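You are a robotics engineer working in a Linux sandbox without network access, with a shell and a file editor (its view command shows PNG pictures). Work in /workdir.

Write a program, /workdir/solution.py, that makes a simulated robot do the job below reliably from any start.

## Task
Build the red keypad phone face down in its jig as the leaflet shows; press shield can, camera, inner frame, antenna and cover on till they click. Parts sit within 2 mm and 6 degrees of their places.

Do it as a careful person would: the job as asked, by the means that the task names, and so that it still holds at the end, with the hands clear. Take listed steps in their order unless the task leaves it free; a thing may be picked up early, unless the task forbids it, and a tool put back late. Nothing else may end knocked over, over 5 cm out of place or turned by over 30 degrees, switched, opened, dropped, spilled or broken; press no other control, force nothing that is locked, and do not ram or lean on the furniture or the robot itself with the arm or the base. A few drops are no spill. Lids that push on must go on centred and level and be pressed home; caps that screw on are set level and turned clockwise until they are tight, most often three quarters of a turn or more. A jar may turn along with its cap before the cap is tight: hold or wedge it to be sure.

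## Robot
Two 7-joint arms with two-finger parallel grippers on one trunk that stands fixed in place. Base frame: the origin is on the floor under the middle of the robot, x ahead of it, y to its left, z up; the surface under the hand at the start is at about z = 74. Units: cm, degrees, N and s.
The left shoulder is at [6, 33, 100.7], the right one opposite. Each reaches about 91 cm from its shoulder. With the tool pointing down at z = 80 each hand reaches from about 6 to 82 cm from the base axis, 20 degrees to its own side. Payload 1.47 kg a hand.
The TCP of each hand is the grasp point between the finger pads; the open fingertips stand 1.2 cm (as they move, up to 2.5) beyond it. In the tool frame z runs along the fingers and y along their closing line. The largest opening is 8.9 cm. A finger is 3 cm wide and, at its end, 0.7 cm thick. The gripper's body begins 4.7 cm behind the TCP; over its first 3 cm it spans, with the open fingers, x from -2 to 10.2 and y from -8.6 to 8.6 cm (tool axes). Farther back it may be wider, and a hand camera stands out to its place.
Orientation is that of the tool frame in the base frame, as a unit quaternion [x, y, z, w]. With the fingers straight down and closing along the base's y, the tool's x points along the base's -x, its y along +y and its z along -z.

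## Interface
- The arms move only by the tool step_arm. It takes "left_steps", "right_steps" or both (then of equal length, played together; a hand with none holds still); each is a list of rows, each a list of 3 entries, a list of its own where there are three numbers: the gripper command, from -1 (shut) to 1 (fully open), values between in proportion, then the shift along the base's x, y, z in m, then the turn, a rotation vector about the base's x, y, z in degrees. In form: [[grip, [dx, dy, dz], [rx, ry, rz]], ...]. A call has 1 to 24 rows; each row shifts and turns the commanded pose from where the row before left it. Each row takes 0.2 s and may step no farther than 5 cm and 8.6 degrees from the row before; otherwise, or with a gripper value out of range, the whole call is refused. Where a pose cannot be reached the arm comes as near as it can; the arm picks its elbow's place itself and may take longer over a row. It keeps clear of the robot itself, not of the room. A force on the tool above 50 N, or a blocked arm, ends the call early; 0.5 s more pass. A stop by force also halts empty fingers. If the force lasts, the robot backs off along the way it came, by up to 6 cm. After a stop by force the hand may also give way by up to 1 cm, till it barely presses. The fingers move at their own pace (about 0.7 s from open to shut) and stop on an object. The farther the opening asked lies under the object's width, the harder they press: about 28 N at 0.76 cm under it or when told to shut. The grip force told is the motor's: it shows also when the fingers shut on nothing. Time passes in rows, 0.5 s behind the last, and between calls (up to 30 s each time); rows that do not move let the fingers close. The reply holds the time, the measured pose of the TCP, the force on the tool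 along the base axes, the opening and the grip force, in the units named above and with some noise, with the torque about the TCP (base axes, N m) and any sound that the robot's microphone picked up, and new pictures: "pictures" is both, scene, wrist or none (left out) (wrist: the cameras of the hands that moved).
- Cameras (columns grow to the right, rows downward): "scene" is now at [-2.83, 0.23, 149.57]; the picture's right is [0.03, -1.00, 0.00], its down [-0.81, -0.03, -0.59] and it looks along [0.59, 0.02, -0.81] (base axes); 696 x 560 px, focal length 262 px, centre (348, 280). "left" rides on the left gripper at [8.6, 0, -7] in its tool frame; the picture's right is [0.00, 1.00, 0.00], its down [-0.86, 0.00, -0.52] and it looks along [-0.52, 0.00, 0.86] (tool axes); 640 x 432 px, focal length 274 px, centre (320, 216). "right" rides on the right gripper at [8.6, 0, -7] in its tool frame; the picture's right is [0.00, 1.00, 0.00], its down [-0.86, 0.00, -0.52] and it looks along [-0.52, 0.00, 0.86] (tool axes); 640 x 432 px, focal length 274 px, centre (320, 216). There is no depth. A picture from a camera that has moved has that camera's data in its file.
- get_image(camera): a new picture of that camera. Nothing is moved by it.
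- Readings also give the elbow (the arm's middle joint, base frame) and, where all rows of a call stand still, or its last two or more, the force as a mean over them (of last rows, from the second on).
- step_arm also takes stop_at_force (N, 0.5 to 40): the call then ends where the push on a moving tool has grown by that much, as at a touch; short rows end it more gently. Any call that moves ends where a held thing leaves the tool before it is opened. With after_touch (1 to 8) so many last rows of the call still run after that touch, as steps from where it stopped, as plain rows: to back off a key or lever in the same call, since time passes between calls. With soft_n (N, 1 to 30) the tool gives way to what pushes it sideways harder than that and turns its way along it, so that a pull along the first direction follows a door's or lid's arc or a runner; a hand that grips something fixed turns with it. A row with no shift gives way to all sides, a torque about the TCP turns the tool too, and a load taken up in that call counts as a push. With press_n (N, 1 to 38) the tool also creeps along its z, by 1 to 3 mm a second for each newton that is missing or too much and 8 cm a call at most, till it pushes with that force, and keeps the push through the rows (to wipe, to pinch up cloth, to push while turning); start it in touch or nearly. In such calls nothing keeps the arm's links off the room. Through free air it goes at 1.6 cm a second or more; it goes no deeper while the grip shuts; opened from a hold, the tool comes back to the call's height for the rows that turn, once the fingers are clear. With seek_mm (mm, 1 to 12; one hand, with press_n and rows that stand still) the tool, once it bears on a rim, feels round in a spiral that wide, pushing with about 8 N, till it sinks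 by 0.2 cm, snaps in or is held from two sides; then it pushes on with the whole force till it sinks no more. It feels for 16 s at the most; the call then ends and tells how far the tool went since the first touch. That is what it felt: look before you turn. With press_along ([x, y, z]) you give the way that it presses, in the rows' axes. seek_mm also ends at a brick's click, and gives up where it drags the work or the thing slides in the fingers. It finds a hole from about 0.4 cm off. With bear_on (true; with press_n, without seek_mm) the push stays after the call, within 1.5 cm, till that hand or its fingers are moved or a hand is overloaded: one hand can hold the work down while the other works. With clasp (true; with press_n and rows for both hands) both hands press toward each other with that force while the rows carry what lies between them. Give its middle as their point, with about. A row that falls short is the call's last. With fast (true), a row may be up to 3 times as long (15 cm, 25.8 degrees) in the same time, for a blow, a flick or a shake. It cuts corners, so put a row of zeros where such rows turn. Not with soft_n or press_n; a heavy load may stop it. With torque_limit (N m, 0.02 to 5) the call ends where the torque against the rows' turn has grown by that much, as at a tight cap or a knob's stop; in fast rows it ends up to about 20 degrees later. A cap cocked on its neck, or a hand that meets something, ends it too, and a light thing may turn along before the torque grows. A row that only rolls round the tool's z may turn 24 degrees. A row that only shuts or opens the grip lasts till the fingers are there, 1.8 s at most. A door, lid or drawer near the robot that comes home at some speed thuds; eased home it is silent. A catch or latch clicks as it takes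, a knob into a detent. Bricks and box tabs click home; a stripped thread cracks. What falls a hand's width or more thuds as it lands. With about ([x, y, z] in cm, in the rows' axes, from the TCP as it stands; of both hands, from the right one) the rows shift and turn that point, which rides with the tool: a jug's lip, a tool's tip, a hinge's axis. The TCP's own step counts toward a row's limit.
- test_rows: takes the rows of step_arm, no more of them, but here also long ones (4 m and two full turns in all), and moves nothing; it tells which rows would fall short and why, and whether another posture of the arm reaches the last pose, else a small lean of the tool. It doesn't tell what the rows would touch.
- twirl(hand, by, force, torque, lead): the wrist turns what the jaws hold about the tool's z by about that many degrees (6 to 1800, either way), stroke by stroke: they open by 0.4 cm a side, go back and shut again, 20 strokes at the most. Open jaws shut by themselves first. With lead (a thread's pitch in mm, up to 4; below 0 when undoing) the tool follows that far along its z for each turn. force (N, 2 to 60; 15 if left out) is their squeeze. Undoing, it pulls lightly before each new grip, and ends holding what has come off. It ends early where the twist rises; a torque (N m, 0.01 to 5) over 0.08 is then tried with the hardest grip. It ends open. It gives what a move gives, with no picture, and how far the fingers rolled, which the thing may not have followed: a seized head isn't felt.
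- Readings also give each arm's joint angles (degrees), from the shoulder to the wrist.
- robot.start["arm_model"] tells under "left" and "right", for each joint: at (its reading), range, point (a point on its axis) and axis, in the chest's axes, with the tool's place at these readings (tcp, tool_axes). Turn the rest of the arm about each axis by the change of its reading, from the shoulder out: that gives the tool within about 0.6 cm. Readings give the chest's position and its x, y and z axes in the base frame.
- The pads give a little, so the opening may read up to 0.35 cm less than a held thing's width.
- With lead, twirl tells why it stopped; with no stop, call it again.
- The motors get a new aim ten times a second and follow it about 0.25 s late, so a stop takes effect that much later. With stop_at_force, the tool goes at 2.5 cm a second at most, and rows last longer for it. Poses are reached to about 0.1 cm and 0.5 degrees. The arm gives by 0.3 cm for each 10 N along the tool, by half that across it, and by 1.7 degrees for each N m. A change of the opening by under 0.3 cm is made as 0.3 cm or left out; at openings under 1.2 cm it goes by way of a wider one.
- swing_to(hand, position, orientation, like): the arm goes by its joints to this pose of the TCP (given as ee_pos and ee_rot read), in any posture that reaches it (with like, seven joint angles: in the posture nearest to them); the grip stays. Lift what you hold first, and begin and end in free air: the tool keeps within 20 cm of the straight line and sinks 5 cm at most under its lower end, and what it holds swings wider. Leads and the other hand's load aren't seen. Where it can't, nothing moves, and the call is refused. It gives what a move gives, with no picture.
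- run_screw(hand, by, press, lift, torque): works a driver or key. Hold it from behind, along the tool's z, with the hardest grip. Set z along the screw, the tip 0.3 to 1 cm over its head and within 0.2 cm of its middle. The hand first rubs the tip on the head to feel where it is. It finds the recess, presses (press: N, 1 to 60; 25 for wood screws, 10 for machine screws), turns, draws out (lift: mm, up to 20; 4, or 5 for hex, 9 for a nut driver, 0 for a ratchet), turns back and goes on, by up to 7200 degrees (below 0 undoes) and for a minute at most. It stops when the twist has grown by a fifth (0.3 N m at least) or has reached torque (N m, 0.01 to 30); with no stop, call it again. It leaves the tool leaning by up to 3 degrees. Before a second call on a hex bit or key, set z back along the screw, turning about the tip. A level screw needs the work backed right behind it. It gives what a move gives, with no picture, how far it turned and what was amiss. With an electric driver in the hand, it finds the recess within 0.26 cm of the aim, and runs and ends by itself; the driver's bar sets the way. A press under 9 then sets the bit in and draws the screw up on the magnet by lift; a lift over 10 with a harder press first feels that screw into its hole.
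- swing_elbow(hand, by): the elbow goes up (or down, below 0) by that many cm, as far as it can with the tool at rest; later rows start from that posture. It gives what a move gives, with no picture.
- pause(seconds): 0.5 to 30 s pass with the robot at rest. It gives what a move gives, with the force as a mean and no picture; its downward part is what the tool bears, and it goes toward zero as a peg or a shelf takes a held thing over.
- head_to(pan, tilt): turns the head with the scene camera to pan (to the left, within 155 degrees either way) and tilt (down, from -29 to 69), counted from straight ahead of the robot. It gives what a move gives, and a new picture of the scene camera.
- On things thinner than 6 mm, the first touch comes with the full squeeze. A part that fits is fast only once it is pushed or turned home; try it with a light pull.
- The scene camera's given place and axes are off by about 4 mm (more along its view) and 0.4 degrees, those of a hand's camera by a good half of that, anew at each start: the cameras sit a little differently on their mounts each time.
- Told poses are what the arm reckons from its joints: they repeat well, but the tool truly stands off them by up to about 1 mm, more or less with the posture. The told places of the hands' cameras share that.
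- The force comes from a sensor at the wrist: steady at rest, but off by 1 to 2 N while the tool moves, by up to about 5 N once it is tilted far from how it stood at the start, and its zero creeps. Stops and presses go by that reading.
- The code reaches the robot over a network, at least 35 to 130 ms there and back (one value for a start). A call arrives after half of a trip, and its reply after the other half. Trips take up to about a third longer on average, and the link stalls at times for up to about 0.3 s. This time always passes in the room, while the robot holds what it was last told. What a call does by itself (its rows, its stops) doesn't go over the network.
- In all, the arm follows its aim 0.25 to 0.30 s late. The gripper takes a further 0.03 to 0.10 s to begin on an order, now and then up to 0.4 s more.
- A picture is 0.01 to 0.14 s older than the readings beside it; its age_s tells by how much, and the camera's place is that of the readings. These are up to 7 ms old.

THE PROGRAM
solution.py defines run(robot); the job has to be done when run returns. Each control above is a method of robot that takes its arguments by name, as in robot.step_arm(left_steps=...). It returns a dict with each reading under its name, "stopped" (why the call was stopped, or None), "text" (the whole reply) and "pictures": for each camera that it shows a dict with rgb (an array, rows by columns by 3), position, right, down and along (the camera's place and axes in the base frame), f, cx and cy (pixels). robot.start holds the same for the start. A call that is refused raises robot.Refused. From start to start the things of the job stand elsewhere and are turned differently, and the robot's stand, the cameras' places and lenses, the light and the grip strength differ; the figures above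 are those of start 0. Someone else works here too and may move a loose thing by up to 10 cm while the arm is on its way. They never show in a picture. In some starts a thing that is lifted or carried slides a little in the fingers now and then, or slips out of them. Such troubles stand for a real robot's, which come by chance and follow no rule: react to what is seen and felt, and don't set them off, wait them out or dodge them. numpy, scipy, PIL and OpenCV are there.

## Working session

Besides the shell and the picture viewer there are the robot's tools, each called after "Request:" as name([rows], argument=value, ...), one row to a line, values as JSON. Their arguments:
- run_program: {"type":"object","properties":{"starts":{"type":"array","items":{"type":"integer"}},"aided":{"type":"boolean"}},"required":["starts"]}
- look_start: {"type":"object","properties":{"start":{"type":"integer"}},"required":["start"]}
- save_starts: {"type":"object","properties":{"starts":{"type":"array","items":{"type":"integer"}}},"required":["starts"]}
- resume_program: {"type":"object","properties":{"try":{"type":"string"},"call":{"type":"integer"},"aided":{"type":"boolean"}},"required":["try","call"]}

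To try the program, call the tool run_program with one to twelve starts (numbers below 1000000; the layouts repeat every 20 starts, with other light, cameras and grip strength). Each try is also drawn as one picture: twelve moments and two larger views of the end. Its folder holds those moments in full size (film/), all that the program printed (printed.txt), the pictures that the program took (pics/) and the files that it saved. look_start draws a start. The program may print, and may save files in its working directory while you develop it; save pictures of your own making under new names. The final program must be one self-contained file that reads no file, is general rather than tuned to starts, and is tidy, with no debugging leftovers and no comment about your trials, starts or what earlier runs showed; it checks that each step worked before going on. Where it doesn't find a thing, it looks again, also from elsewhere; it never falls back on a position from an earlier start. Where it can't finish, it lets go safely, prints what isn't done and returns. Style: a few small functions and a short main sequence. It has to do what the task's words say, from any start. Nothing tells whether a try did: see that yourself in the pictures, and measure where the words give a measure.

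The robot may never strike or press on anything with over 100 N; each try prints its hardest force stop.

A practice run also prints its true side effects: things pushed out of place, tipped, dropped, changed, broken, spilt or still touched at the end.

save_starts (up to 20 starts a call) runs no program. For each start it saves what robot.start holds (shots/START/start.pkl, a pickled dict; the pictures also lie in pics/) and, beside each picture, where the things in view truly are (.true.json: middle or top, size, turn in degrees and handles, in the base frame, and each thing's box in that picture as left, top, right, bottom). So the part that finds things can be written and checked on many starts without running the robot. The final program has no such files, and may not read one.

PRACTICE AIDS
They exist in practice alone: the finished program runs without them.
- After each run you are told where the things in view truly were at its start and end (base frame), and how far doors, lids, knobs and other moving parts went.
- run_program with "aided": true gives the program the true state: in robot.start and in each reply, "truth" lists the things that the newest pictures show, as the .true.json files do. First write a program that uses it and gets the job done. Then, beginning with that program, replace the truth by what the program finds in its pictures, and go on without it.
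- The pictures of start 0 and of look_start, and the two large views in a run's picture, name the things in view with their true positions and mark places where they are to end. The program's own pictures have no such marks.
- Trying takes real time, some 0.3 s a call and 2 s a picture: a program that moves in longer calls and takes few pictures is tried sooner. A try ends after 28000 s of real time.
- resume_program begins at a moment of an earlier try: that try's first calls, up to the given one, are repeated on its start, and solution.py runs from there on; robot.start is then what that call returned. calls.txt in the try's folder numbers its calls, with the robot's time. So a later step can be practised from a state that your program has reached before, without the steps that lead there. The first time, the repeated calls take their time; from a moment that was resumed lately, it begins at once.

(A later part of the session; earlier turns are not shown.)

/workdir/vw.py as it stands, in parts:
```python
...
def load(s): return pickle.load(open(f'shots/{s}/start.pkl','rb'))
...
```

```bash
cd /workdir && python - <<'E'
import re,glob
def nums(s): return [float(x) for x in re.findall(r'-?\d+\.\d*(?:e-?\d+)?',s)]
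D={}
for f in sorted(glob.glob('runs/011*/printed.txt')):
    st=f.split('start')[1].split('/')[0]; name=None
    for l in open(f):
        if l.startswith('====='): name=' '.join(l.split()[1:-1]); D.setdefault(name,{})[st]={}; continue
        if name is None: continue
        k='free' if l.startswith('held free') else l.split()[0]
        if 'snap' in l: k='snap'; D[name][st][k]=l.split()[1]; continue
        D[name][st].setdefault(k,nums(l))
f=lambda v,n=2:' '.join(('%5.2f'%x if n==2 else '%4.1f'%x) for x in v)
for name,S in D.items():
    print(name)
    for st,d in S.items():
        try:
            s='%2s H %s|%s q%.1f B %s q%.1f'%(st,f(d['held'][:3]),f(d['held'][3:6],1),d['held'][6],f(d['base'][:3]),d['base'][6])
            s+=' hv %s D %s|%s'%(f(d['hover'][:2]),f(d['DROP'][:3]),f(d['DROP'][3:6],1))
            s+=' z%5.2f R %s|%s %s'%(d['rub'][2],f(d['RUBBED'][:3]),f(d['RUBBED'][3:6],1),d.get('snap',''))
        except KeyError: pass
        print(s.replace('0.','.'))
E
```

```text
keymat
 1 H  .03  .08  .04|-.1  .6 -.3 q1.0 B -.04 -.02  .10 q.5 hv  .04 -.09 D -.02 -.08  .11|-2.5 -.2  1.1 z-.20 R  .03 -.06  .01|-.3 -.2 -.0 
10 H  .02 -.07  .06|-3.1 -.4 -.1 q1.0 B  .03  .01 -.00 q.8 hv -.11  .06 D -.15  .04  .23| 2.1  1.9  1.2 z .05 R -.23 -.06  .13|-.1  2.2 -.0 
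12 H -.01 -.03  .01|-1.2 -.1  .2 q1.0 B -.01  .03  .05 q.7 hv -.10  .06 D -.10 -.01  .12|-.0  .3 -.7 z-.13 R -.04 -.01  .11| .1  .2  .0 
13 H -.04  .00  .01| 1.7 -.1  .2 q1.0 B  .01  .01  .01 q.8 hv  .00 -.04 D -.04 -.05  .14|-2.0 -.0  1.3 z-.07 R  .02 -.05  .03|-.0 -.0 -.0 
18 H -.01  .02 -.00|-1.4 -.3  .3 q1.0 B  .01  .07  .04 q.8 hv -.02 -.07 D -.05 -.03  .10| .1  .1 -.8 z-.16 R -.06 -.04  .11| .1  .1 -.0 
 2 H -.06 -.03  .02|-1.6 -.2 -.4 q1.0 B  .01  .04  .03 q.8 hv  .11  .01 D  .09  .05  .19| 2.2 -2.0  .2 z .04 R  .19 -.05  .11| .2 -2.2  .0 
screen
 1 H -.02  .03  .01| .4 -1.7 -.2 q1.0 B -.02  .04 -.01 q.9 hv -.08 -.05 D -.05 -.02  .16|-.9  3.0  1.4 z-.02 R -.05 -.03  .03|-.4 -.1 -.0 
10 H  .00  .04 -.02| .3 -1.6 -.1 q.9 B  .03  .03 -.05 q.8 hv  .09  .08 D  .01  .07  .21| 3.3 -.2 -1.9 z .01 R -.01  .02  .06| .2  .1 -.7 
12 H -.01 -.05  .00| .3  1.6  .4 q.9 B  .01 -.02 -.02 q.8 hv -.11 -.09 D -.10 -.09  .28|-.4 -.0 -.5 z-.03 R -.04 -.02  .05|-.4 -.1 -.1 
13 H -.00  .03 -.01| .4  .7 -.4 q1.0 B  .03  .03 -.03 q.8 hv -.10 -.01 D -.16  .07  .31|-.2 -.0  .5 z-.04 R -.04 -.04  .04|-.3 -.1 -.1 
18 H -.07 -.03 -.01| .5  1.8 -.8 q.7 B  .01  .01 -.06 q.8 hv  .10 -.06 D  .07  .07  .29| .2 -3.0  1.4 z .23 R  .08  .06  .27| .1 -3.2  1.5 
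 2 H -.02 -.01  .05| .3  1.0 -.1 q1.0 B  .00  .02 -.01 q.9 hv  .05  .10 D  .05  .12  .16| 3.5 -.6 -1.6 z .10 R -.02  .10  .15| 3.4 -.0 -1.0 
earpiece
 1 H  .20  .13  .01|-1.8  .6 -.6 q1.0 B -.03  .03  .06 q.6 hv -.02 -.13 D -.16 -.24  .21| .2 -.7  3.2 z-.10 R -.02  .01  .04|-1.2 -1.1 -.1 
10 H  .07 -.02 -.00|-7.3  .3  1.2 q1.0 B  .06  .04 -.06 q.8 hv  .04  .09 D -.02  .02  .28| 7.3 11.6 -2.8 z .08 R -.01  .07  .12| 6.9 -.5 -2.0 
12 H  .04 -.01 -.00| 5.9  .6 -1.2 q.8 B  .01  .04 -.02 q.8 hv  .03 -.04 D -.04 -.02  .18|-.2 1.9  1.3 z-.02 R -.01  .02  .01|-.5 -.7 -1.2 
13 H  .12  .01 -.01| .2 -1.2 -.0 q1.0 B  .03  .03 -.01 q.8 hv -.06 -.02 D -.06  .00  .11| .1 11.3 -1.2 z .02 R -.01 -.02  .01|-.2  .4  .7 
18 H  .03 -.01 -.01|-1.4 -.2  .2 q1.0 B -.04 -.02 -.10 q.8 hv  .06  .06 D  .00  .11  .22| .5 -1.0 -.3 z-.06 R -.03  .00  .10|-1.1 -.8 -1.5 
 2 H  .05 -.01  .00|-2.5 -.4  .5 q1.0 B  .05  .03 -.01 q.8 hv -.05  .04 D -.18  .12  .23|-.2 -.9  .1 z .04 R  .04  .15  .07| 7.2 -1.2 -1.0 
main board
 1 H -.03 -.04 -.02|-2.0 -.0  .1 q.9 B  .00 -.01  .04 q.7 hv -.01  .01 D -.04 -.01  .02|-.4  .0  .3 z-.26 R -.05 -.02  .04|-.4  .4 -.1 
10 H  .02  .00  .01| .9 -.1 -.6 q.9 B -.01  .01  .09 q.6 hv -.01  .02 D -.05  .01  .19| .1 -.1  .2 z-.28 R -.09 -.00  .14|-.5  .7 -.1 
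12 H  .01  .02 -.03|-.5 -.1  .1 q.9 B  .01 -.00  .05 q.7 hv -.02  .04 D -.01  .03  .09|-1.0  .2 -.1 z-.27 R -.01 -.04  .03| .2  .1 -.1 
13 H  .01  .05  .00| 1.6 -.1  .1 q.9 B  .01  .02  .03 q.7 hv  .02 -.03 D -.04  .01  .08|-.9  .3 -.2 z-.25 R -.08 -.01  .08|-.7  .4 -.1 
18 H -.00 -.03  .01|-1.8 -.3  .1 q.7 B -.01 -.03  .06 q.6 hv -.01 -.01 D -.06  .04  .13|-1.9  .8 -.3 z-.26 R -.06  .06  .13|-2.7  .6 -.2 
 2 H -.03  .02  .02| 1.2 -.1  .3 q.9 B -.02 -.00  .07 q.7 hv  .01  .00 D -.03 -.01  .16| 1.3  .1  .0 z-.18 R -.04 -.02  .11|-.3 -.4 -.2 
shield can
 1 H  .23  .12  .03| 8.9  .4 -.6 q.9 B -.16 -.08  .22 q.7 hv -.02 -.09 D -.29 -.27  .08| 1.6 -4.0 -1.3 z-.10 R -.40 -.34  .11| 1.9 -4.9 -1.2 
10 H -.01 -.04  .01|-2.8  .6 -.5 q1.0 B -.00 -.01  .09 q.9 hv -.07 -.09 D -.00  .01  .11|-.6 -.6  .3 z .06 R -.04 -.04  .17|-.4 -.1 -.1 20
12 H  .08  .12  .00| .4  1.1 -.0 q.1 B  .02 -.03  .11 q.7 hv -.01 -.01 D  .20 -.04 -.10|-1.7  .4 -.8 z-.23 R  .21 -.03 -.14|-1.5 -3.1 -3.2 
13 H  .03  .07  .01| 2.6 -.5 -.1 q.9 B -.08 -.02  .12 q.8 hv -.09 -.10 D -.33 -.08  .10| 1.7 -3.6 -5.6 z .06 R -.37 -.01  .07| .8 -4.2 -3.6 
18 H -.09 -.04 -.01|-.1  .5 -.5 q.9 B -.05 -.01  .07 q.8 hv  .06  .09 D -.03 -.00  .15| .3 -.2 -.8 z-.07 R -.01 -.04  .14|-.5 -.4 -.2 20
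 2 H  .04 -.03  .01|-2.8 -.2  .1 q.9 B -.07  .03  .16 q.9 hv -.02 -.06 D  .00  .00  .14|-.5 -.9 -.2 z-.03 R -.01 -.03  .10|-.2 -.2  .1 20
camera
 1 H  .11  .18 -.00| .9 -4.9 -.3 q.6 B -.08  .10  .33 q.7 hv  .07  .09 D  .04  .01  .12| .7 -.4  1.1 z-.20 R  .09 -.00  .09| .2 -.6 -1.0 20
10 H  .02  .05  .00|-.0 -1.8 -.3 q.5 B  .03 -.05  .05 q.8 hv  .03  .11 D  .07  .01  .15| 1.7  8.6  1.9 z .05 R  .08  .02  .04|-.1 -.3 -.5 20
12 H -.23 -.02 -.01|-.0 -4.1  .1 q.4 B  .04  .05  .10 q.8 hv  .16 -.03 D  .57  .16 -.66| 2.0  .0 -2.4 z .06 R  .60  .15 -.58|-5.3  2.2 -2.6 
13 H  .04  .05  .00| .8 -1.6 -.2 q.6 B  .01  .00  .06 q.8 hv  .10  .06 D  .06  .02  .17|-.4  9.0  2.2 z .06 R  .06 -.01  .17| 2.6  9.1  1.5 20
18 H  .00  .07 -.01|-.7 -2.5 -.1 q.6 B -.03 -.02  .00 q.8 hv -.05 -.10 D -.08  .04  .17|-3.1 -3.5 -.1 z-.03 R  .10  .11  .03|-1.9 -1.5 -2.2 20
 2 H  .02 -.07  .01|-.6 -.9  .0 q.8 B  .04 -.01  .06 q.9 hv  .04  .04 D  .04  .00  .12| .6  1.6  .6 z .05 R -.00  .01  .13|-.7 -.3 -.5 20
sim card
 1 H  .20 -.04  .00|-.1 -1.4 -.1 q.1 B -.01  .04  .09 q.5 hv -.10 -.03 D -.09  .03  .02|-1.3  .1 -.2 z-.20 R -.08  .01  .00|-.4  .5  .5 
10 H -.01 -.10  .00|-1.6 -1.4 -.3 q.9 B  .01 -.07  .07 q.8 hv -.12  .12 D -.02  .09  .08| 3.3 -1.0 -.9 z-.08 R  .01 -.04  .01|-.8 -.3 -.2 
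12 H -.06  .02 -.00| 1.5 -2.9 -.9 q.8 B -.05 -.04  .11 q.7 hv -.15  .04 D -.04  .03  .06|-.6  4.1 -.1 z-.10 R -.01 -.04 -.04| .8 -2.9  1.5 
13 H -.02  .04  .00| 1.2 -4.0 -.9 q.9 B  .04  .01  .08 q.8 hv  .06 -.14 D  .07 -.09  .15|-4.2 -7.6 -.6 z-.07 R  .02 -.00  .00|-.8 -2.1 -.2 
18 H  .11 -.01  .00|-2.1 -3.0 -.0 q.8 B -.10 -.05  .03 q.8 hv  .03  .12 D -.02  .15  .09| 2.6 -1.3  .5 z-.10 R  .04  .06  .06| 4.0 -2.7 -.0 
 2 H  .01  .01  .00| .2 -.9 -.4 q.8 B -.03  .02  .09 q.8 hv  .05 -.00 D  .05 -.03  .07|-.8 -6.8  4.5 z .01 R  .06 -.10  .09|-4.4 -4.0  4.7 
motor
 1 H  .17 -.08  .00|-2.6 -3.2 -.9 q.9 B  .08  .09  .27 q.8 hv -.04  .02 D -.07  .14  .20| 2.1 -1.9  1.2 z-.04 R -.04 -.01  .04| 1.1  7.9 -1.2 
 1 H  .17 -.08  .00|-2.6 -3.2 -.9 q.9 B  .08  .09  .27 q.8 hv -.04  .02 D -.07  .14  .20| 2.1 -1.9  1.2 z-.04 R -.04 -.01  .04| 1.1  7.9 -1.2 
12 H -.10 -.01  .00| 1.8  3.1  .6 q.7 B  .05 -.07  .05 q.8 hv -.03 -.07 D -1.05 -.38  1.35| 1.4 -9.8 -4.9 z .36 R -.17 -.13 -.01|-2.0 -3.4 -.3 
13 H -.11 -.00 -.01|-.8 -1.4 -.8 q.9 B  .06  .00  .04 q.8 hv  .04  .03 D  .16 -.04 -.19|-1.5 -2.5 -.5 z-.05 R  .20 -.01 -.29|-1.8 -3.7 -1.1 
18 H  .12 -.01 -.01|-3.5 -4.0 -.7 q.7 B  .03 -.02  .08 q.7 hv -.12  .06 D -.05 -.00  .12| 2.5  8.3 -.7 z-.23 R  .13  .00 -.18|-9.6 -4.3 -3.3 
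 2 H -.03  .01  .01|-.1 -.0  .3 q1.0 B  .07 -.04  .03 q.8 hv  .07 -.03 D  .04 -.01  .13|-1.5 -11.9 -.5 z-.05 R  .04 -.03 -.13|-12.2 -1.7 -1.0 
inner frame
 1 H -.01  .00  .03| .1 -.2  .3 q.9 B  .04  .03  .08 q.9 hv  .06 -.01 D -.05  .02  .11| .2  .0 -.3 z .03 R -.06  .01  .13| .0  .3 -.2 28
12 H -.04  .06 -.04| .2 -.1  .1 q.9 B  .02 -.04  .10 q.9 hv -.12 -.00 D -.11  .08  .36|-2.7 -3.0  .8 z .32 R -.24  .09  .37|-4.3 -2.3  .6 
13 H  .01  .03 -.01| .0 -.2  .1 q.9 B  .03 -.01  .09 q.9 hv  .02  .02 D  .00  .02  .13| .0  .2 -.3 z .02 R -.07 -.00  .13| .3  .3 -.3 35
18 H -.00 -.04 -.02|-.1 -.2 -.2 q.7 B -.07 -.06  .12 q.8 hv  .04  .05 D -.02  .04  .11| .3 -.1 -.6 z .01 R  .04  .07  .08| .1 -.3 -.5 20
 2 H -.04 -.01  .04|-.3 -.1 -.0 q.9 B -.06 -.05  .12 q.8 hv  .05  .02 D  .05  .06  .10| .2  .2 -.2 z-.00 R  .06  .05  .09| .1  .1 -.3 20
antenna
 1 H  .18  .09  .01| .6 -.3 -.4 q.9 B -.13  .02  .38 q.6 hv  .10  .03 D -.01  .00  .26|-9.4 -4.0 -6.5 z-.26 R  .01 -.06  .18|-2.1 -4.9 -1.3 20
 1 H  .18  .09  .01| .6 -.3 -.4 q.9 B -.13  .02  .38 q.6 hv  .10  .03 D -.01  .00  .26|-9.4 -4.0 -6.5 z-.26 R  .01 -.06  .18|-2.1 -4.9 -1.3 20
13 H  .17  .07  .01| .3 -2.2 -.1 q1.0 B  .03  .04  .17 q.9 hv -.08 -.08 D  .05 -.04  .20|-1.6 -2.0 -5.9 z-.02 R -.01 -.08  .20|-1.4 -5.7 -.7 20
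18 H  .14  .04  .01| 7.7 -1.4 -2.1 q.8 B -.02 -.06 -.00 q.8 hv -.09 -.13 D -.23 -.11  .17|-.5  4.7  .4 z .01 R -.04 -.08  .25|-5.1 -1.0 -3.5 20
 2 H  .06 -.03  .01| 1.0 -.7  .0 q1.0 B  .06 -.03  .04 q.9 hv  .08 -.07 D  .06 -.05  .12|-.1 -1.8  .1 z .11 R  .05 -.07  .14|-.1 -2.2 -.1 20
loudspeaker
 1 H  .15  .08  .02| 6.3  .5  .0 q.9 B -.11 -.06  .29 q.7 hv  .06 -.11 D -.01 -.11  .12|-7.7  5.4 -.1 z-.18 R  .06 -.04  .02| .3  .8 -.1 
13 H  .04  .01  .01| 2.8  .1  .0 q.9 B  .01  .01  .21 q.9 hv -.08 -.10 D -.04 -.06  .11|-5.2  6.9 -.1 z-.07 R  .05 -.02  .02|-.5  1.1 -.2 
18 H  .03 -.03  .00|-2.1  .4 -.0 q.8 B -.02  .03  .03 q.8 hv  .05  .07 D  .07  .02  .02| 7.2  1.7  .3 z-.10 R  .04 -.09  .10|-.1  1.3  .3 
 2 H  .01 -.00  .01|-2.7 -.4  .0 q.9 B  .04  .03  .06 q.9 hv  .08  .01 D  .09  .08 -.08| .0  .1 -.1 z-.03 R  .09 -.00 -.04|-.1  .3 -.1 
battery
 1 H  .06 -.05  .01|-2.6 -.5 -.1 q.9 B  .04 -.01  .15 q.9 hv -.01  .00 D -.02 -.09  .06|-.5  2.4  1.6 z-.04 R -.06 -.05 -.07|-.6 -.5  .2 
13 H -.03  .01 -.00|-.7 -.3 -.0 q.9 B  .01 -.03  .18 q.8 hv -.03 -.10 D -.03 -.21  .04|-4.0 -.9  .6 z .08 R -.05 -.39  .11|-4.7 -.5  .3 
18 H  .01  .02  .01|-1.3 -.6 -.0 q.8 B  .00 -.02  .04 q.7 hv -.07  .01 D -.04 -.04 -.04|-1.2 -.8  .2 z-.03 R -.09  .02 -.04|-.8 -1.1  .4 
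 2 H -.01  .04  .02| 1.1 -.3  .3 q.9 B  .03 -.01  .05 q.9 hv  .04 -.10 D  .04 -.19  .07|-5.0 -1.3  1.9 z .11 R  .20 -.10 -.37|-6.3 -4.2  .2 
cover
 1 H  .04 -.06 -.01| .2 -.7  .1 q1.0 B  .04 -.02  .10 q1.0 hv -.04  .06 D -.01  .07 -.01| .1 -.1  .0 z-.06 R -.00 -.00 -.02|-.1 -.2 -.1 20
13 H  .00  .02  .01|-.3 -.4  .0 q1.0 B -.01  .02  .12 q.8 hv -.02 -.05 D  .07  .05  .09|-3.2 -.2  .4 z .05 R  .04  .01  .08|-3.3 -.3  .1 
18 H -.03  .05  .02|-.3 -.3 -.1 q1.0 B -.02 -.05  .05 q.9 hv  .06 -.07 D  .01  .07  .07|-.0 -.7  .3 z .01 R  .04 -.00  .10|-.0 -.6  .3 20
 2 H  .04  .02 -.02| .3 -.1 -.3 q.9 B  .01 -.03 -.02 q.8 hv  .01 -.07 D  .02 -.01  .18|-1.9 -.1  .3 z .10 R -.00  .02  .18|-1.9 -.1 -.1 
```

```bash
cd /workdir && grep -n -B8 -A3 "50 N" runs/011_start10/printed.txt | head -24 | cut -c1-200; grep -n -B12 -A2 "50 N" runs/011_start12/printed.txt | head -18| cut -c1-200; tail -22 runs/011_start10/calls.txt | cut -c1-250
```

```text
20-RUBBED [-0.229 -0.062  0.131] turn [-0.08  2.23 -0.01] 0.93 base [ 0.008 -0.003  0.001] turn [ 0.1  -0.01 -0.01] 0.87
21-===== screen 193
22-found [31.025 12.438 75.638] turn [ 0.    0.   -0.16] 0.93
23-gap 4.6 4.6 27.1 [0.1, 0.8, -0.2] was [-0.016 -0.016 -1.822] turn [ -0.13  -0.38 -90.16]
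24-held [ 0.003  0.037 -0.023] turn [ 0.29 -1.65 -0.07] 0.94
25-held free [ 0.     0.056 -0.046] turn [ 0.45 -1.61 -0.05] 0.93
26-base [ 0.031  0.032 -0.046] turn [0.   0.   0.13] 0.82
27-hover [0.086 0.084 0.703] turn [-0.47  0.04 -1.95] err [0.102 0.11  0.   ] turn [ 0.    0.   -1.65]
28:open 5.0 [-0.1, 0.4, -0.4] ['stops so far: 1, the hardest at 50 N']
29-DROP [0.015 0.072 0.213] turn [ 3.33 -0.17 -1.89] 0.88 base [-0.041  0.003  0.043] turn [ 0.25  0.01 -0.14] 0.80
30:feel [ 0.042 -0.028  0.147] [-1.9, 2.6, 5.7] ['stops so far: 1, the hardest at 50 N']
31:rub [-0.048 -0.038  0.007] [-0.3, -1.3, 2.1] ['stops so far: 1, the hardest at 50 N']
32-RUBBED [-0.01   0.022  0.061] turn [ 0.19  0.12 -0.69] 0.85 base [-0.048 -0.026  0.045] turn [ 0.25 -0.08 -0.15] 0.81
33-===== earpiece 291
34-found [ 42.216 -24.56   75.628] turn [ 0.    0.   -0.12] 0.85
35-gap 1.63 1.59 21.5 [0.3, 0.1, 0.3] was [-0.025  0.019 -2.102] turn [ 0.   -0.23  0.11]
36-held [ 0.067 -0.024 -0.001] turn [-7.29  0.3   1.18] 0.97
37-held free [ 0.087 -0.025 -0.024] turn [-8.16  0.06  0.84] 0.96
38-base [ 0.056  0.036 -0.057] turn [ 0.    0.   -0.01] 0.78
39-hover [0.042 0.086 0.674] turn [ 0.28  0.03 -1.06] err [0.036 0.067 0.   ] turn [ 0.    0.   -0.89]
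40:open 1.99 [-0.1, -2.0, 1.4] ['stops so far: 1, the hardest at 50 N']
41-DROP [-0.021  0.02   0.283] turn [ 7.27 11.56 -2.78] 0.93 base [0.025 0.007 0.015] turn [-0.4  -0.11  0.08] 0.80
42:feel [0.031 0.005 0.09 ] [-1.6, -0.5, 5.3] ['stops so far: 1, the hardest at 50 N']
43:rub [-0.039 -0.135  0.08 ] [-2.2, -1.4, 4.5] ['stops so far: 1, the hardest at 50 N']
103-open 2.89 [-0.3, -0.6, -0.3] []
104-DROP [-0.039  0.032  0.063] turn [-0.61  4.08 -0.07] 0.93 base [0.004 0.002 0.024] turn [ 1.23 -0.17  0.3 ] 0.75
105-feel [0.089 0.08  0.057] [0.5, -1.3, 3.5] []
106-rub [-0.131 -0.1   -0.103] [-0.8, -1.1, 4.5] []
107-RUBBED [-0.014 -0.038 -0.038] turn [ 0.79 -2.94  1.48] 0.87 base [0.065 0.015 0.028] turn [ 1.04 -0.05  0.35] 0.78
108-===== motor 767
109-found [ 48.979 -24.426  76.011] turn [ 0.    0.   -0.13] 0.82
110-gap 1.52 1.5 20.7 [-0.4, -0.7, 0.0] was [-0.634  0.024 -2.099] turn [ 0.    0.   90.35]
111-held [-0.1   -0.012  0.004] turn [1.8  3.13 0.57] 0.74
112-held free [-0.105  0.107  0.14 ] turn [2.79 3.63 0.31] 0.73
113-base [ 0.05  -0.065  0.049] turn [ 0.    0.   -0.13] 0.81
114-hover [-0.026 -0.069  0.069] turn [-0.03  0.24  1.39] err [ 0.025 -0.045  0.   ] turn [0.   0.   1.35]
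115:open 1.89 [-0.1, -0.6, -0.2] ['stops so far: 1, the hardest at 50 N']
116-DROP [-1.049 -0.379  1.353] turn [ 1.45 -9.77 -4.92] 0.26 base [-0.123  0.033  0.11 ] turn [-0.01 -0.19  0.17] 0.81
117:feel [-0.004  0.105  0.424] [-0.8, 0.3, 4.4] ['stops so far: 1, the hardest at 50 N']
118:rub [-0.004 -0.055  0.364] [-0.6, -0.7, 4.3] ['stops so far: 1, the hardest at 50 N']
119-RUBBED [-0.173 -0.127 -0.014] turn [-2.04 -3.42 -0.32] 0.34 base [-0.018  0.113  0.03 ] turn [-0.53 -0.08  0.24] 0.83
120-===== inner frame 862
321 480.6 s step_arm
322 482.5 s step_arm
323 483.9 s step_arm
324 489.3 s step_arm
325 490.3 s step_arm
326 491.6 s step_arm
327 492.4 s step_arm
328 493.6 s step_arm
329 494.4 s step_arm
330 495.8 s step_arm
331 496.6 s step_arm
332 497.5 s step_arm
333 498.3 s step_arm
334 499.1 s step_arm
335 500.0 s step_arm
336 500.8 s step_arm
337 501.6 s step_arm
338 502.4 s step_arm
339 503.3 s step_arm
340 504.1 s step_arm
341 505.3 s step_arm
342 509.1 s step_arm
```

```bash
cd /workdir && ls runs/011_start12 | head -80 | tr '\n' ' '; ls runs/011_start12/pics | wc -l; ls runs/011_start12/pics | head -8; python - <<'E'
import cv2,glob,numpy as np
def g(st,pat,k=-1):
    f=sorted(glob.glob(f'runs/011_start{st}/o*{pat}.png'))[0]; im=cv2.imread(f); n=im.shape[1]//450; k%=n
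    im=im[:,450*k:450*k+450].copy(); cv2.putText(im,f'{st} {pat}',(5,20),0,.6,(0,255,255),2); return cv2.resize(im,(380,380))
ims=[g(1,'held_shield_can'),g(10,'held_earpiece'),g(18,'held_antenna'),g(1,'held_loudspeaker'),g(12,'held_shield_can'),g(1,'held_sim_card'),g(12,'held_camera'),g(2,'RUBBED_motor')]
cv2.imwrite('v/a.png',np.vstack([np.hstack(ims[:4]),np.hstack(ims[4:])]))
E
```

```text
calls.txt film film.png o01_held_keymat.png o02_base_keymat.png o03_DROP_keymat.png o04_RUBBED_keymat.png o05_held_screen.png o06_base_screen.png o07_DROP_screen.png o08_RUBBED_screen.png o09_held_earpiece.png o10_base_earpiece.png o11_DROP_earpiece.png o12_RUBBED_earpiece.png o13_held_main_board.png o14_base_main_board.png o15_DROP_main_board.png o16_RUBBED_main_board.png o17_held_shield_can.png o18_base_shield_can.png o19_DROP_shield_can.png o20_RUBBED_shield_can.png o21_PRESSED_shield_can.png o22_held_camera.png o23_base_camera.png o24_DROP_camera.png o25_RUBBED_camera.png o26_PRESSED_camera.png o27_held_sim_card.png o28_base_sim_card.png o29_DROP_sim_card.png o30_RUBBED_sim_card.png o31_held_motor.png o32_base_motor.png o33_DROP_motor.png o34_RUBBED_motor.png o35_held_inner_frame.png o36_base_inner_frame.png o37_DROP_inner_frame.png o38_RUBBED_inner_frame.png o39_PRESSED_inner_frame.png o40_found_antenna.png pics printed.txt solution.py survey.pkl 212
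000_left.json
000_left.png
000_right.json
000_right.png
000_scene.json
000_scene.png
002_left.json
002_left.png
```

View /workdir/v/a.png

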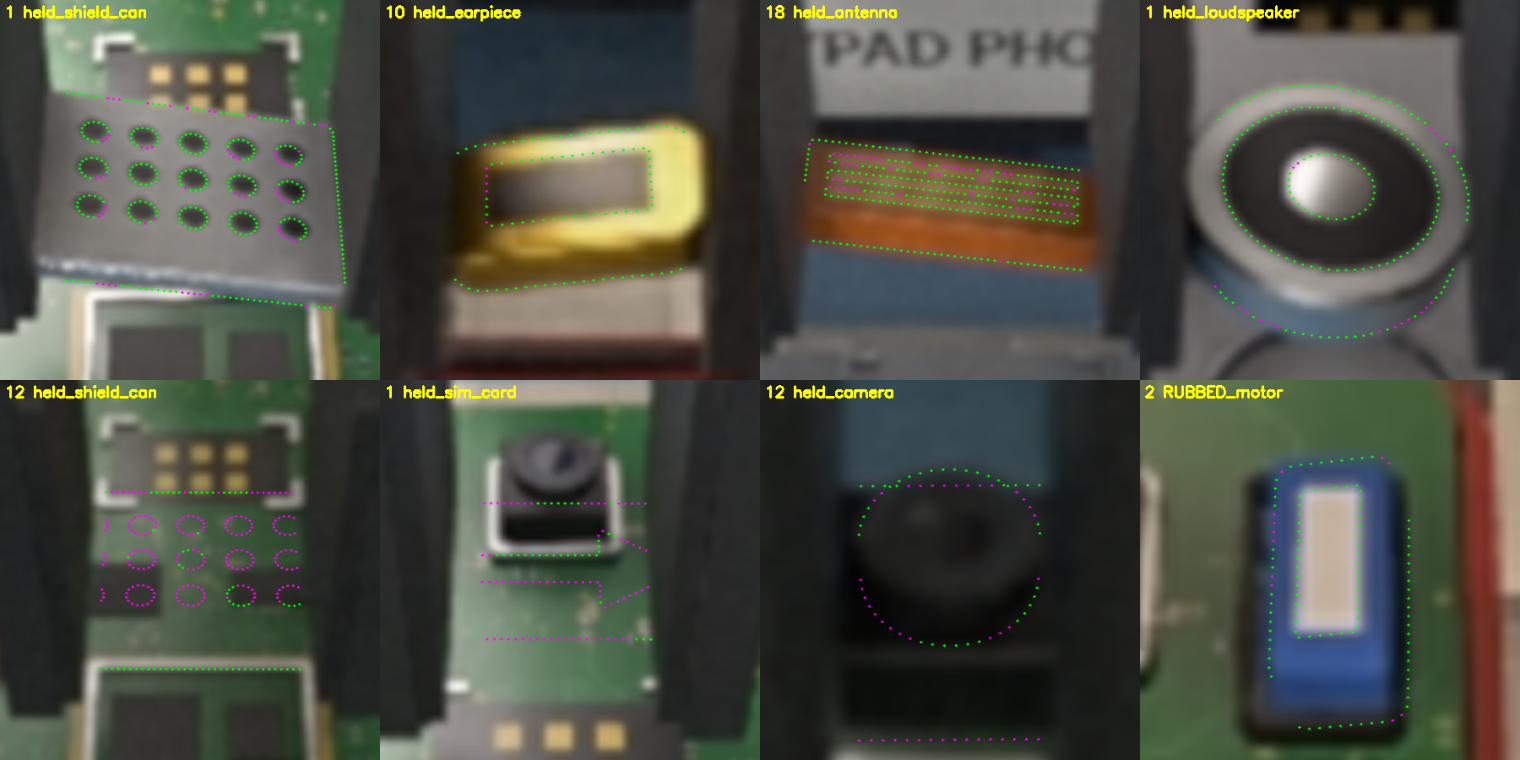

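View /workdir/runs/011_start10/film.png

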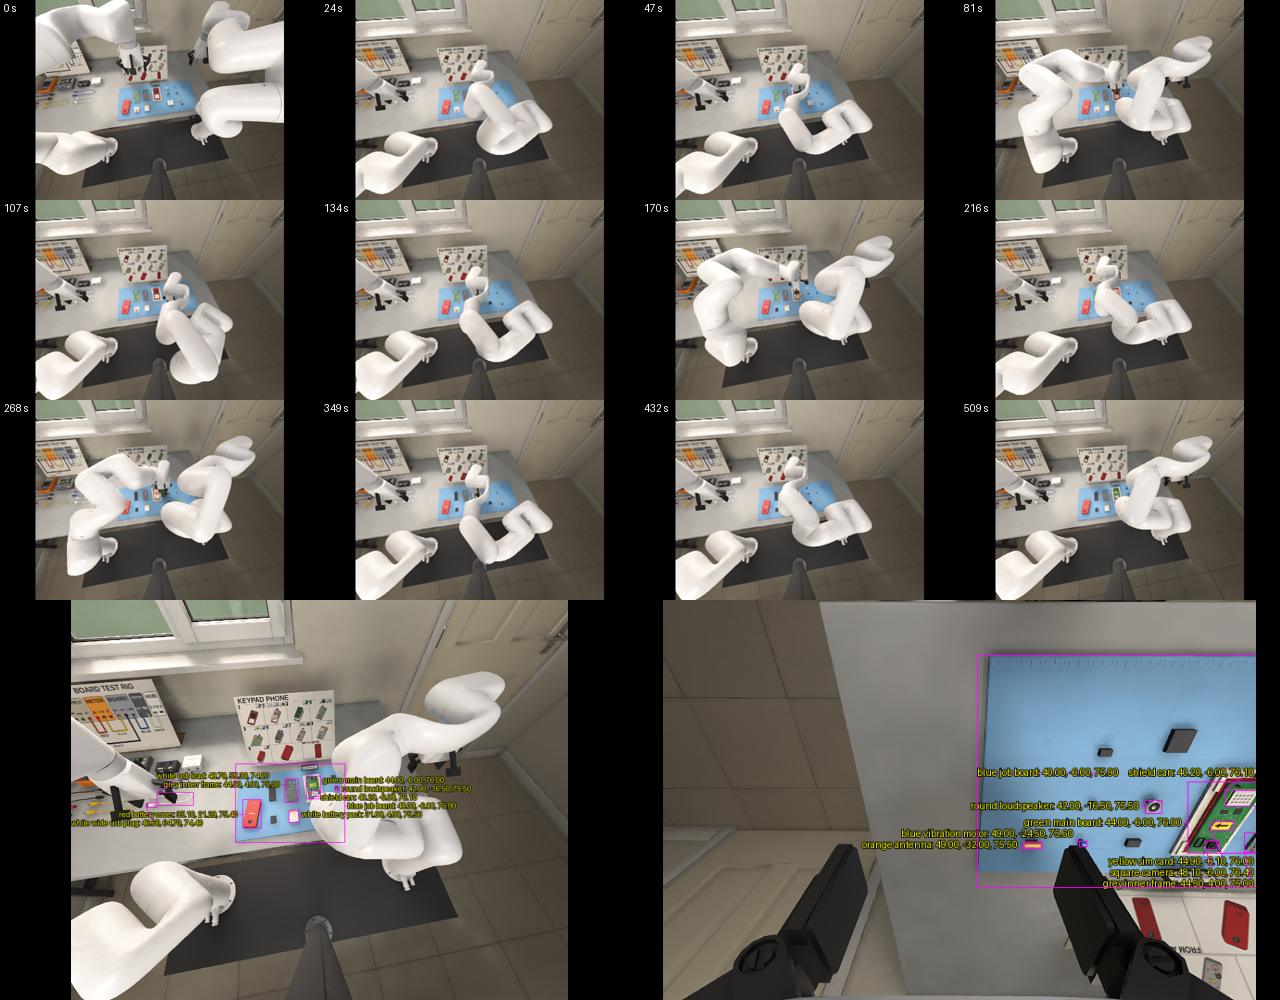

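```bash
cd /workdir && python - <<'E'
import glob,json,numpy as np
for st in (10,12):
    T={int(l.split()[0]):float(l.split()[1]) for l in open(f'runs/011_start{st}/calls.txt') if l.split()[0].isdigit()}
    print(st,[(k,round(T[k]-T[k-1],1)) for k in T if k-1 in T and T[k]-T[k-1]>4.2])
    for f in sorted(glob.glob(f'runs/011_start{st}/pics/*.json')):
        k=int(f.split('/')[-1][:3])
        if (st==10 and (85<k<125 or k>315)) or (st==12 and 325<k<365):
            d=json.load(open(f)); print(f.split('/')[-1],d['position'],np.round(d['along'],2))
E
head -5 runs/011_start10/calls.txt
```

```text
10 [(44, 4.7), (56, 4.7), (82, 5.4), (88, 4.3), (118, 5.4), (124, 4.9), (152, 5.4), (158, 4.4), (186, 5.4), (192, 4.8), (223, 5.4), (271, 5.4), (324, 5.4)]
088_right.json [32.72, -6.04, 87.11] [ 0.52  0.   -0.86]
095_right.json [32.8, -11.83, 87.72] [ 0.52 -0.01 -0.86]
097_right.json [32.7, -5.93, 87.5] [ 0.52 -0.01 -0.85]
106_right.json [32.75, -11.87, 87.59] [ 0.52 -0.   -0.86]
108_right.json [32.81, -5.99, 87.63] [ 0.52 -0.   -0.86]
112_left.json [25.01, 3.96, 87.6] [ 0.    0.51 -0.86]
114_left.json [31.02, 3.94, 87.48] [-0.    0.52 -0.85]
124_left.json [52.21, -14.59, 87.21] [-0.01  0.52 -0.86]
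317_right.json [39.69, -6.01, 88.39] [ 0.52 -0.   -0.85]
326_right.json [39.76, -12.06, 88.45] [ 0.52 -0.   -0.86]
328_right.json [39.73, -6.06, 88.47] [ 0.52 -0.   -0.86]
330_right.json [25.94, -30.91, 87.4] [ 0.52 -0.   -0.85]
332_right.json [25.97, -24.93, 87.22] [ 0.52 -0.   -0.85]
340_right.json [36.49, -0.01, 87.5] [ 0.52 -0.   -0.86]
342_right.json [36.43, -11.93, 87.42] [ 0.52 -0.   -0.86]
345_right.json [36.51, -6.01, 87.46] [ 0.52 -0.01 -0.86]
361_right.json [36.43, -11.95, 88.0] [ 0.52 -0.   -0.86]
363_right.json [36.49, -6.03, 87.95] [ 0.52 -0.   -0.86]
371_right.json [36.44, -12.05, 87.96] [ 0.52  0.   -0.85]
373_right.json [36.47, -6.1, 88.02] [ 0.51  0.   -0.86]
375_right.json [36.39, -6.89, 89.5] [ 0.5  -0.12 -0.86]
377_right.json [36.47, -7.03, 89.5] [ 0.5  -0.12 -0.86]
12 [(21, 4.3), (44, 4.3), (56, 4.6), (86, 5.4), (121, 5.4), (127, 4.8), (162, 5.4), (168, 4.3), (197, 5.3), (203, 4.8), (229, 5.4), (285, 5.4), (337, 5.4), (383, 5.4), (427, 5.4), (445, 4.8)]
329_right.json [39.46, -11.9, 88.54] [ 0.52 -0.   -0.86]
331_right.json [39.59, -5.83, 88.57] [ 0.51 -0.   -0.86]
342_right.json [39.45, -12.06, 88.13] [ 0.51 -0.01 -0.86]
344_right.json [39.54, -5.9, 88.54] [ 0.51  0.   -0.86]
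346_right.json [25.83, -30.96, 87.37] [ 0.51 -0.   -0.86]
348_right.json [25.91, -24.95, 87.39] [ 0.51  0.   -0.86]
357_right.json [36.12, 0.08, 87.45] [ 0.52  0.   -0.86]
359_right.json [36.13, -11.95, 87.35] [ 0.52  0.   -0.85]
361_right.json [36.06, -5.91, 87.35] [ 0.52 -0.   -0.85]
1 2.2 s step_arm
2 3.2 s step_arm
3 5.3 s step_arm
4 6.3 s step_arm
5 9.6 s step_arm
```

```bash
cd /workdir && python - <<'E'
import pickle,numpy as np
s=pickle.load(open('shots/10/start.pkl','rb'))
for side in ('left','right'):
    m=s['arm_model'][side]
    print(side,{k:v for k,v in m.items() if k!='joints'})
    for j in m.get('joints',[]): print('  ',j)
print(s['text'][:1500])
for i in range(20):
    s=pickle.load(open(f'shots/{i}/start.pkl','rb')); print(i,s['left_ee_pos'],s['left_joint angles'],s['right_ee_pos'],s['right_joint angles'],s['chest position'])
E
```

```text
left {'at': [32.75, -9.71, 6.56, 106.77, 1.12, 82.89, -140.92], 'range': [[-175.0, 175.0], [-116.0, 118.0], [-175.0, 175.0], [-3.0, 181.0], [-175.0, 175.0], [-95.0, 178.0], [-175.0, 175.0]], 'point': [[6.0, 33.0, 0.0], [6.0, 33.0, 0.0], [1.84, 35.67, 28.88], [5.84, 32.39, 29.76], [32.88, 10.24, 33.2], [32.88, 10.24, 33.2], [38.77, 5.45, 23.5]], 'axis': [[0.0, 0.0, -1.0], [0.5409, 0.8411, 0.0], [0.1418, -0.0912, -0.9857], [0.6321, 0.7746, 0.0193], [-0.7703, 0.6255, 0.124], [0.6304, 0.7763, -0.0002], [0.0003, 0.0, 1.0]], 'slides': [False, False, False, False, False, False, False], 'tcp': [38.77, 5.45, 8.52], 'tool_axes': [[-1.0, 0.0, 0.0003], [0.0, 1.0, 0.0], [-0.0003, 0.0, -1.0]]}
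right {'at': [-65.68, -31.96, 49.33, 119.13, 23.82, 83.57, 156.12], 'range': [[-175.0, 175.0], [-116.0, 118.0], [-175.0, 175.0], [-3.0, 181.0], [-175.0, 175.0], [-95.0, 178.0], [-175.0, 175.0]], 'point': [[6.0, -33.0, 0.0], [6.0, -33.0, 0.0], [-0.39, -18.87, 24.86], [4.44, -19.87, 26.67], [37.55, -31.1, 29.89], [37.55, -31.1, 29.89], [44.51, -34.18, 20.2]], 'axis': [[0.0, 0.0, 1.0], [0.9113, 0.4118, 0.0], [-0.218, 0.4824, 0.8484], [0.3289, 0.8548, -0.4015], [0.9088, -0.4021, -0.1116], [0.4046, 0.9145, -0.0001], [0.0003, -0.0002, -1.0]], 'slides': [False, False, False, False, False, False, False], 'tcp': [44.51, -34.18, 5.22], 'tool_axes': [[-1.0, -0.0002, -0.0003], [-0.0002, 1.0, -0.0002], [0.0003, -0.0002, -1.0]]}
clock: 0.0
left_ee_pos: [38.78, 5.45, 109.21]
left_ee_rot: [0.0, 1.0, 0.0, 0.0]
left_force: [0.0, 0.0, 0.0]
left_wrist_torque: [0.0, 0.0, 0.0]
left_finger_gap: 8.87
left_finger_force: 0.0
left_joint angles: [32.7, -9.7, 6.6, 106.8, 1.1, 82.9, -140.9]
left_elbow: [5.8, 32.41, 130.51]
right_ee_pos: [44.5, -34.17, 105.93]
right_ee_rot: [0.0, 1.0, 0.0, 0.0]
right_force: [0.0, 0.0, 0.0]
right_wrist_torque: [0.0, 0.0, 0.0]
right_finger_gap: 8.87
right_finger_force: 0.2
right_joint angles: [-65.7, -32.0, 49.3, 119.1, 23.8, 83.6, 156.1]
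right_elbow: [4.4, -19.91, 127.41]
chest position: [0.0, 0.0, 100.69]
chest axes: [[1.0, 0.0, 0.0], [0.0, 1.0, 0.0], [0.0, 0.0, 1.0]]
head pan, tilt: [-9.2, 60.7]
0 [43.4, 15.98, 106.67] [39.9, -13.6, -13.5, 114.4, -3.2, 79.0, -152.7] [38.85, -25.01, 109.48] [75.7, -41.1, -41.1, 120.0, -25.7, 93.0, -139.0] [-0.0, -0.01, 100.71]
1 [42.41, 18.42, 106.92] [38.7, -17.4, -14.4, 117.3, -4.3, 79.7, -154.3] [43.84, -23.51, 108.72] [94.6, -41.6, -55.1, 112.3, -33.1, 93.9, -134.9] [-0.0, 0.0, 100.72]
2 [42.22, 18.96, 108.05] [38.4, -18.1, -14.3, 116.1, -4.4, 81.5, -154.6] [42.74, -24.93, 101.97] [89.1, -45.9, -56.5, 125.3, -36.9, 85.5, -134.0] [0.01, -0.0, 100.7]
3 [39.22, 24.58, 109.44] [60.3, -32.9, -33.0, 120.1, -17.1, 88.4, -147.8] [43.91, -14.5, 99.4] [83.6, -17.3, -52.1, 122.9, -14.6, 68.5, -141.9] [0.0, -0.01, 100.7]
4 [41.91, 32.97, 104.0] [67.4, -41.7, -49.3, 125.6, -30.3, 85.4, -150.8] [44.74, -11.8, 98.9] [36.8, -6.1, -7.8, 120.0, -0.9, 66.1, -150.6] [-0.0, -0.01, 100.69]
5 [42.55, 18.14, 108.2] [38.7, -16.8, -14.0, 114.7, -4.0, 81.7, -154.1] [42.8, -17.73, 107.64] [83.4, -26.2, -48.2, 114.4, -19.5, 84.2, -139.6] [0.0, -0.0, 100.71]
6 [41.37, 20.66, 103.57] [83.6, -35.6, -49.8, 124.3, -26.7, 81.5, -136.0] [44.95, -11.07, 98.62] [29.7, -5.0, -0.3, 119.3, 0.0, 65.7, -150.6] [-0.01, -0.0, 100.7]
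7 [41.7, 20.1, 107.3] [70.1, -26.6, -39.6, 118.3, -16.7, 83.2, -144.3] [48.25, -11.63, 102.49] [22.6, -1.0, 4.2, 108.5, 0.1, 72.4, -153.2] [-0.0, 0.0, 100.71]
8 [44.76, 11.74, 101.32] [40.9, -6.8, -11.5, 116.6, -1.4, 70.2, -150.0] [44.01, -26.2, 101.8] [90.5, -47.1, -59.0, 123.7, -38.9, 86.2, -134.9] [0.0, 0.0, 100.68]
9 [45.75, 6.87, 103.68] [29.1, -0.7, 4.2, 106.2, 0.0, 74.5, -146.7] [42.72, -36.93, 107.77] [-60.2, -30.6, 40.9, 119.0, 19.6, 85.3, 154.8] [-0.01, 0.03, 100.7]
10 [38.78, 5.45, 109.21] [32.7, -9.7, 6.6, 106.8, 1.1, 82.9, -140.9] [44.5, -34.17, 105.93] [-65.7, -32.0, 49.3, 119.1, 23.8, 83.6, 156.1] [0.0, 0.0, 100.69]
11 [48.74, 21.78, 99.67] [101.5, -32.6, -72.6, 117.1, -32.0, 76.0, -139.6] [42.4, -18.56, 103.25] [81.4, -28.2, -48.9, 122.6, -21.4, 77.7, -139.2] [-0.02, 0.0, 100.71]
12 [48.45, 11.76, 102.41] [20.0, -0.7, 6.6, 108.3, 0.1, 72.4, -153.5] [41.5, -27.11, 103.11] [86.0, -50.1, -53.3, 126.1, -38.0, 89.6, -134.4] [-0.0, 0.01, 100.71]
13 [36.66, 13.79, 109.22] [61.2, -24.7, -22.6, 118.2, -9.2, 84.9, -138.6] [36.84, -13.28, 108.9] [59.7, -23.6, -21.3, 118.1, -8.4, 84.1, -139.2] [-0.0, -0.01, 100.72]
14 [47.1, 13.63, 105.43] [28.3, -5.0, -2.9, 108.1, -0.3, 76.8, -154.6] [41.12, -21.23, 104.99] [79.2, -34.2, -46.4, 123.1, -24.3, 82.8, -138.5] [-0.0, 0.01, 100.71]
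15 [45.02, 10.71, 102.18] [27.3, -5.5, 2.3, 114.0, 0.2, 71.5, -150.4] [41.28, -20.91, 104.94] [79.6, -33.7, -46.6, 122.8, -24.1, 82.4, -138.4] [-0.02, -0.01, 100.72]
16 [43.87, 30.45, 105.0] [51.6, -26.1, -38.8, 122.2, -16.3, 79.2, -161.0] [52.57, -9.22, 101.9] [4.3, 9.5, 24.8, 97.8, -4.1, 73.6, -150.1] [-0.01, 0.01, 100.7]
17 [51.73, 20.21, 98.67] [9.5, 0.3, 6.2, 113.4, -0.1, 66.3, -164.4] [41.35, -20.79, 107.37] [79.6, -32.6, -45.4, 118.6, -22.6, 85.9, -139.2] [0.0, 0.0, 100.69]
18 [42.12, 19.16, 104.48] [38.8, -18.6, -15.3, 122.3, -5.0, 75.8, -154.4] [36.83, -13.17, 107.78] [60.8, -23.9, -22.4, 120.1, -8.9, 82.3, -138.7] [-0.0, 0.01, 100.68]
19 [41.79, 19.93, 102.87] [38.4, -19.7, -15.7, 125.7, -5.4, 73.4, -154.9] [55.06, -26.54, 98.96] [-67.6, 27.4, 87.9, 107.1, -28.7, 73.9, -151.4] [0.01, 0.01, 100.72]
```

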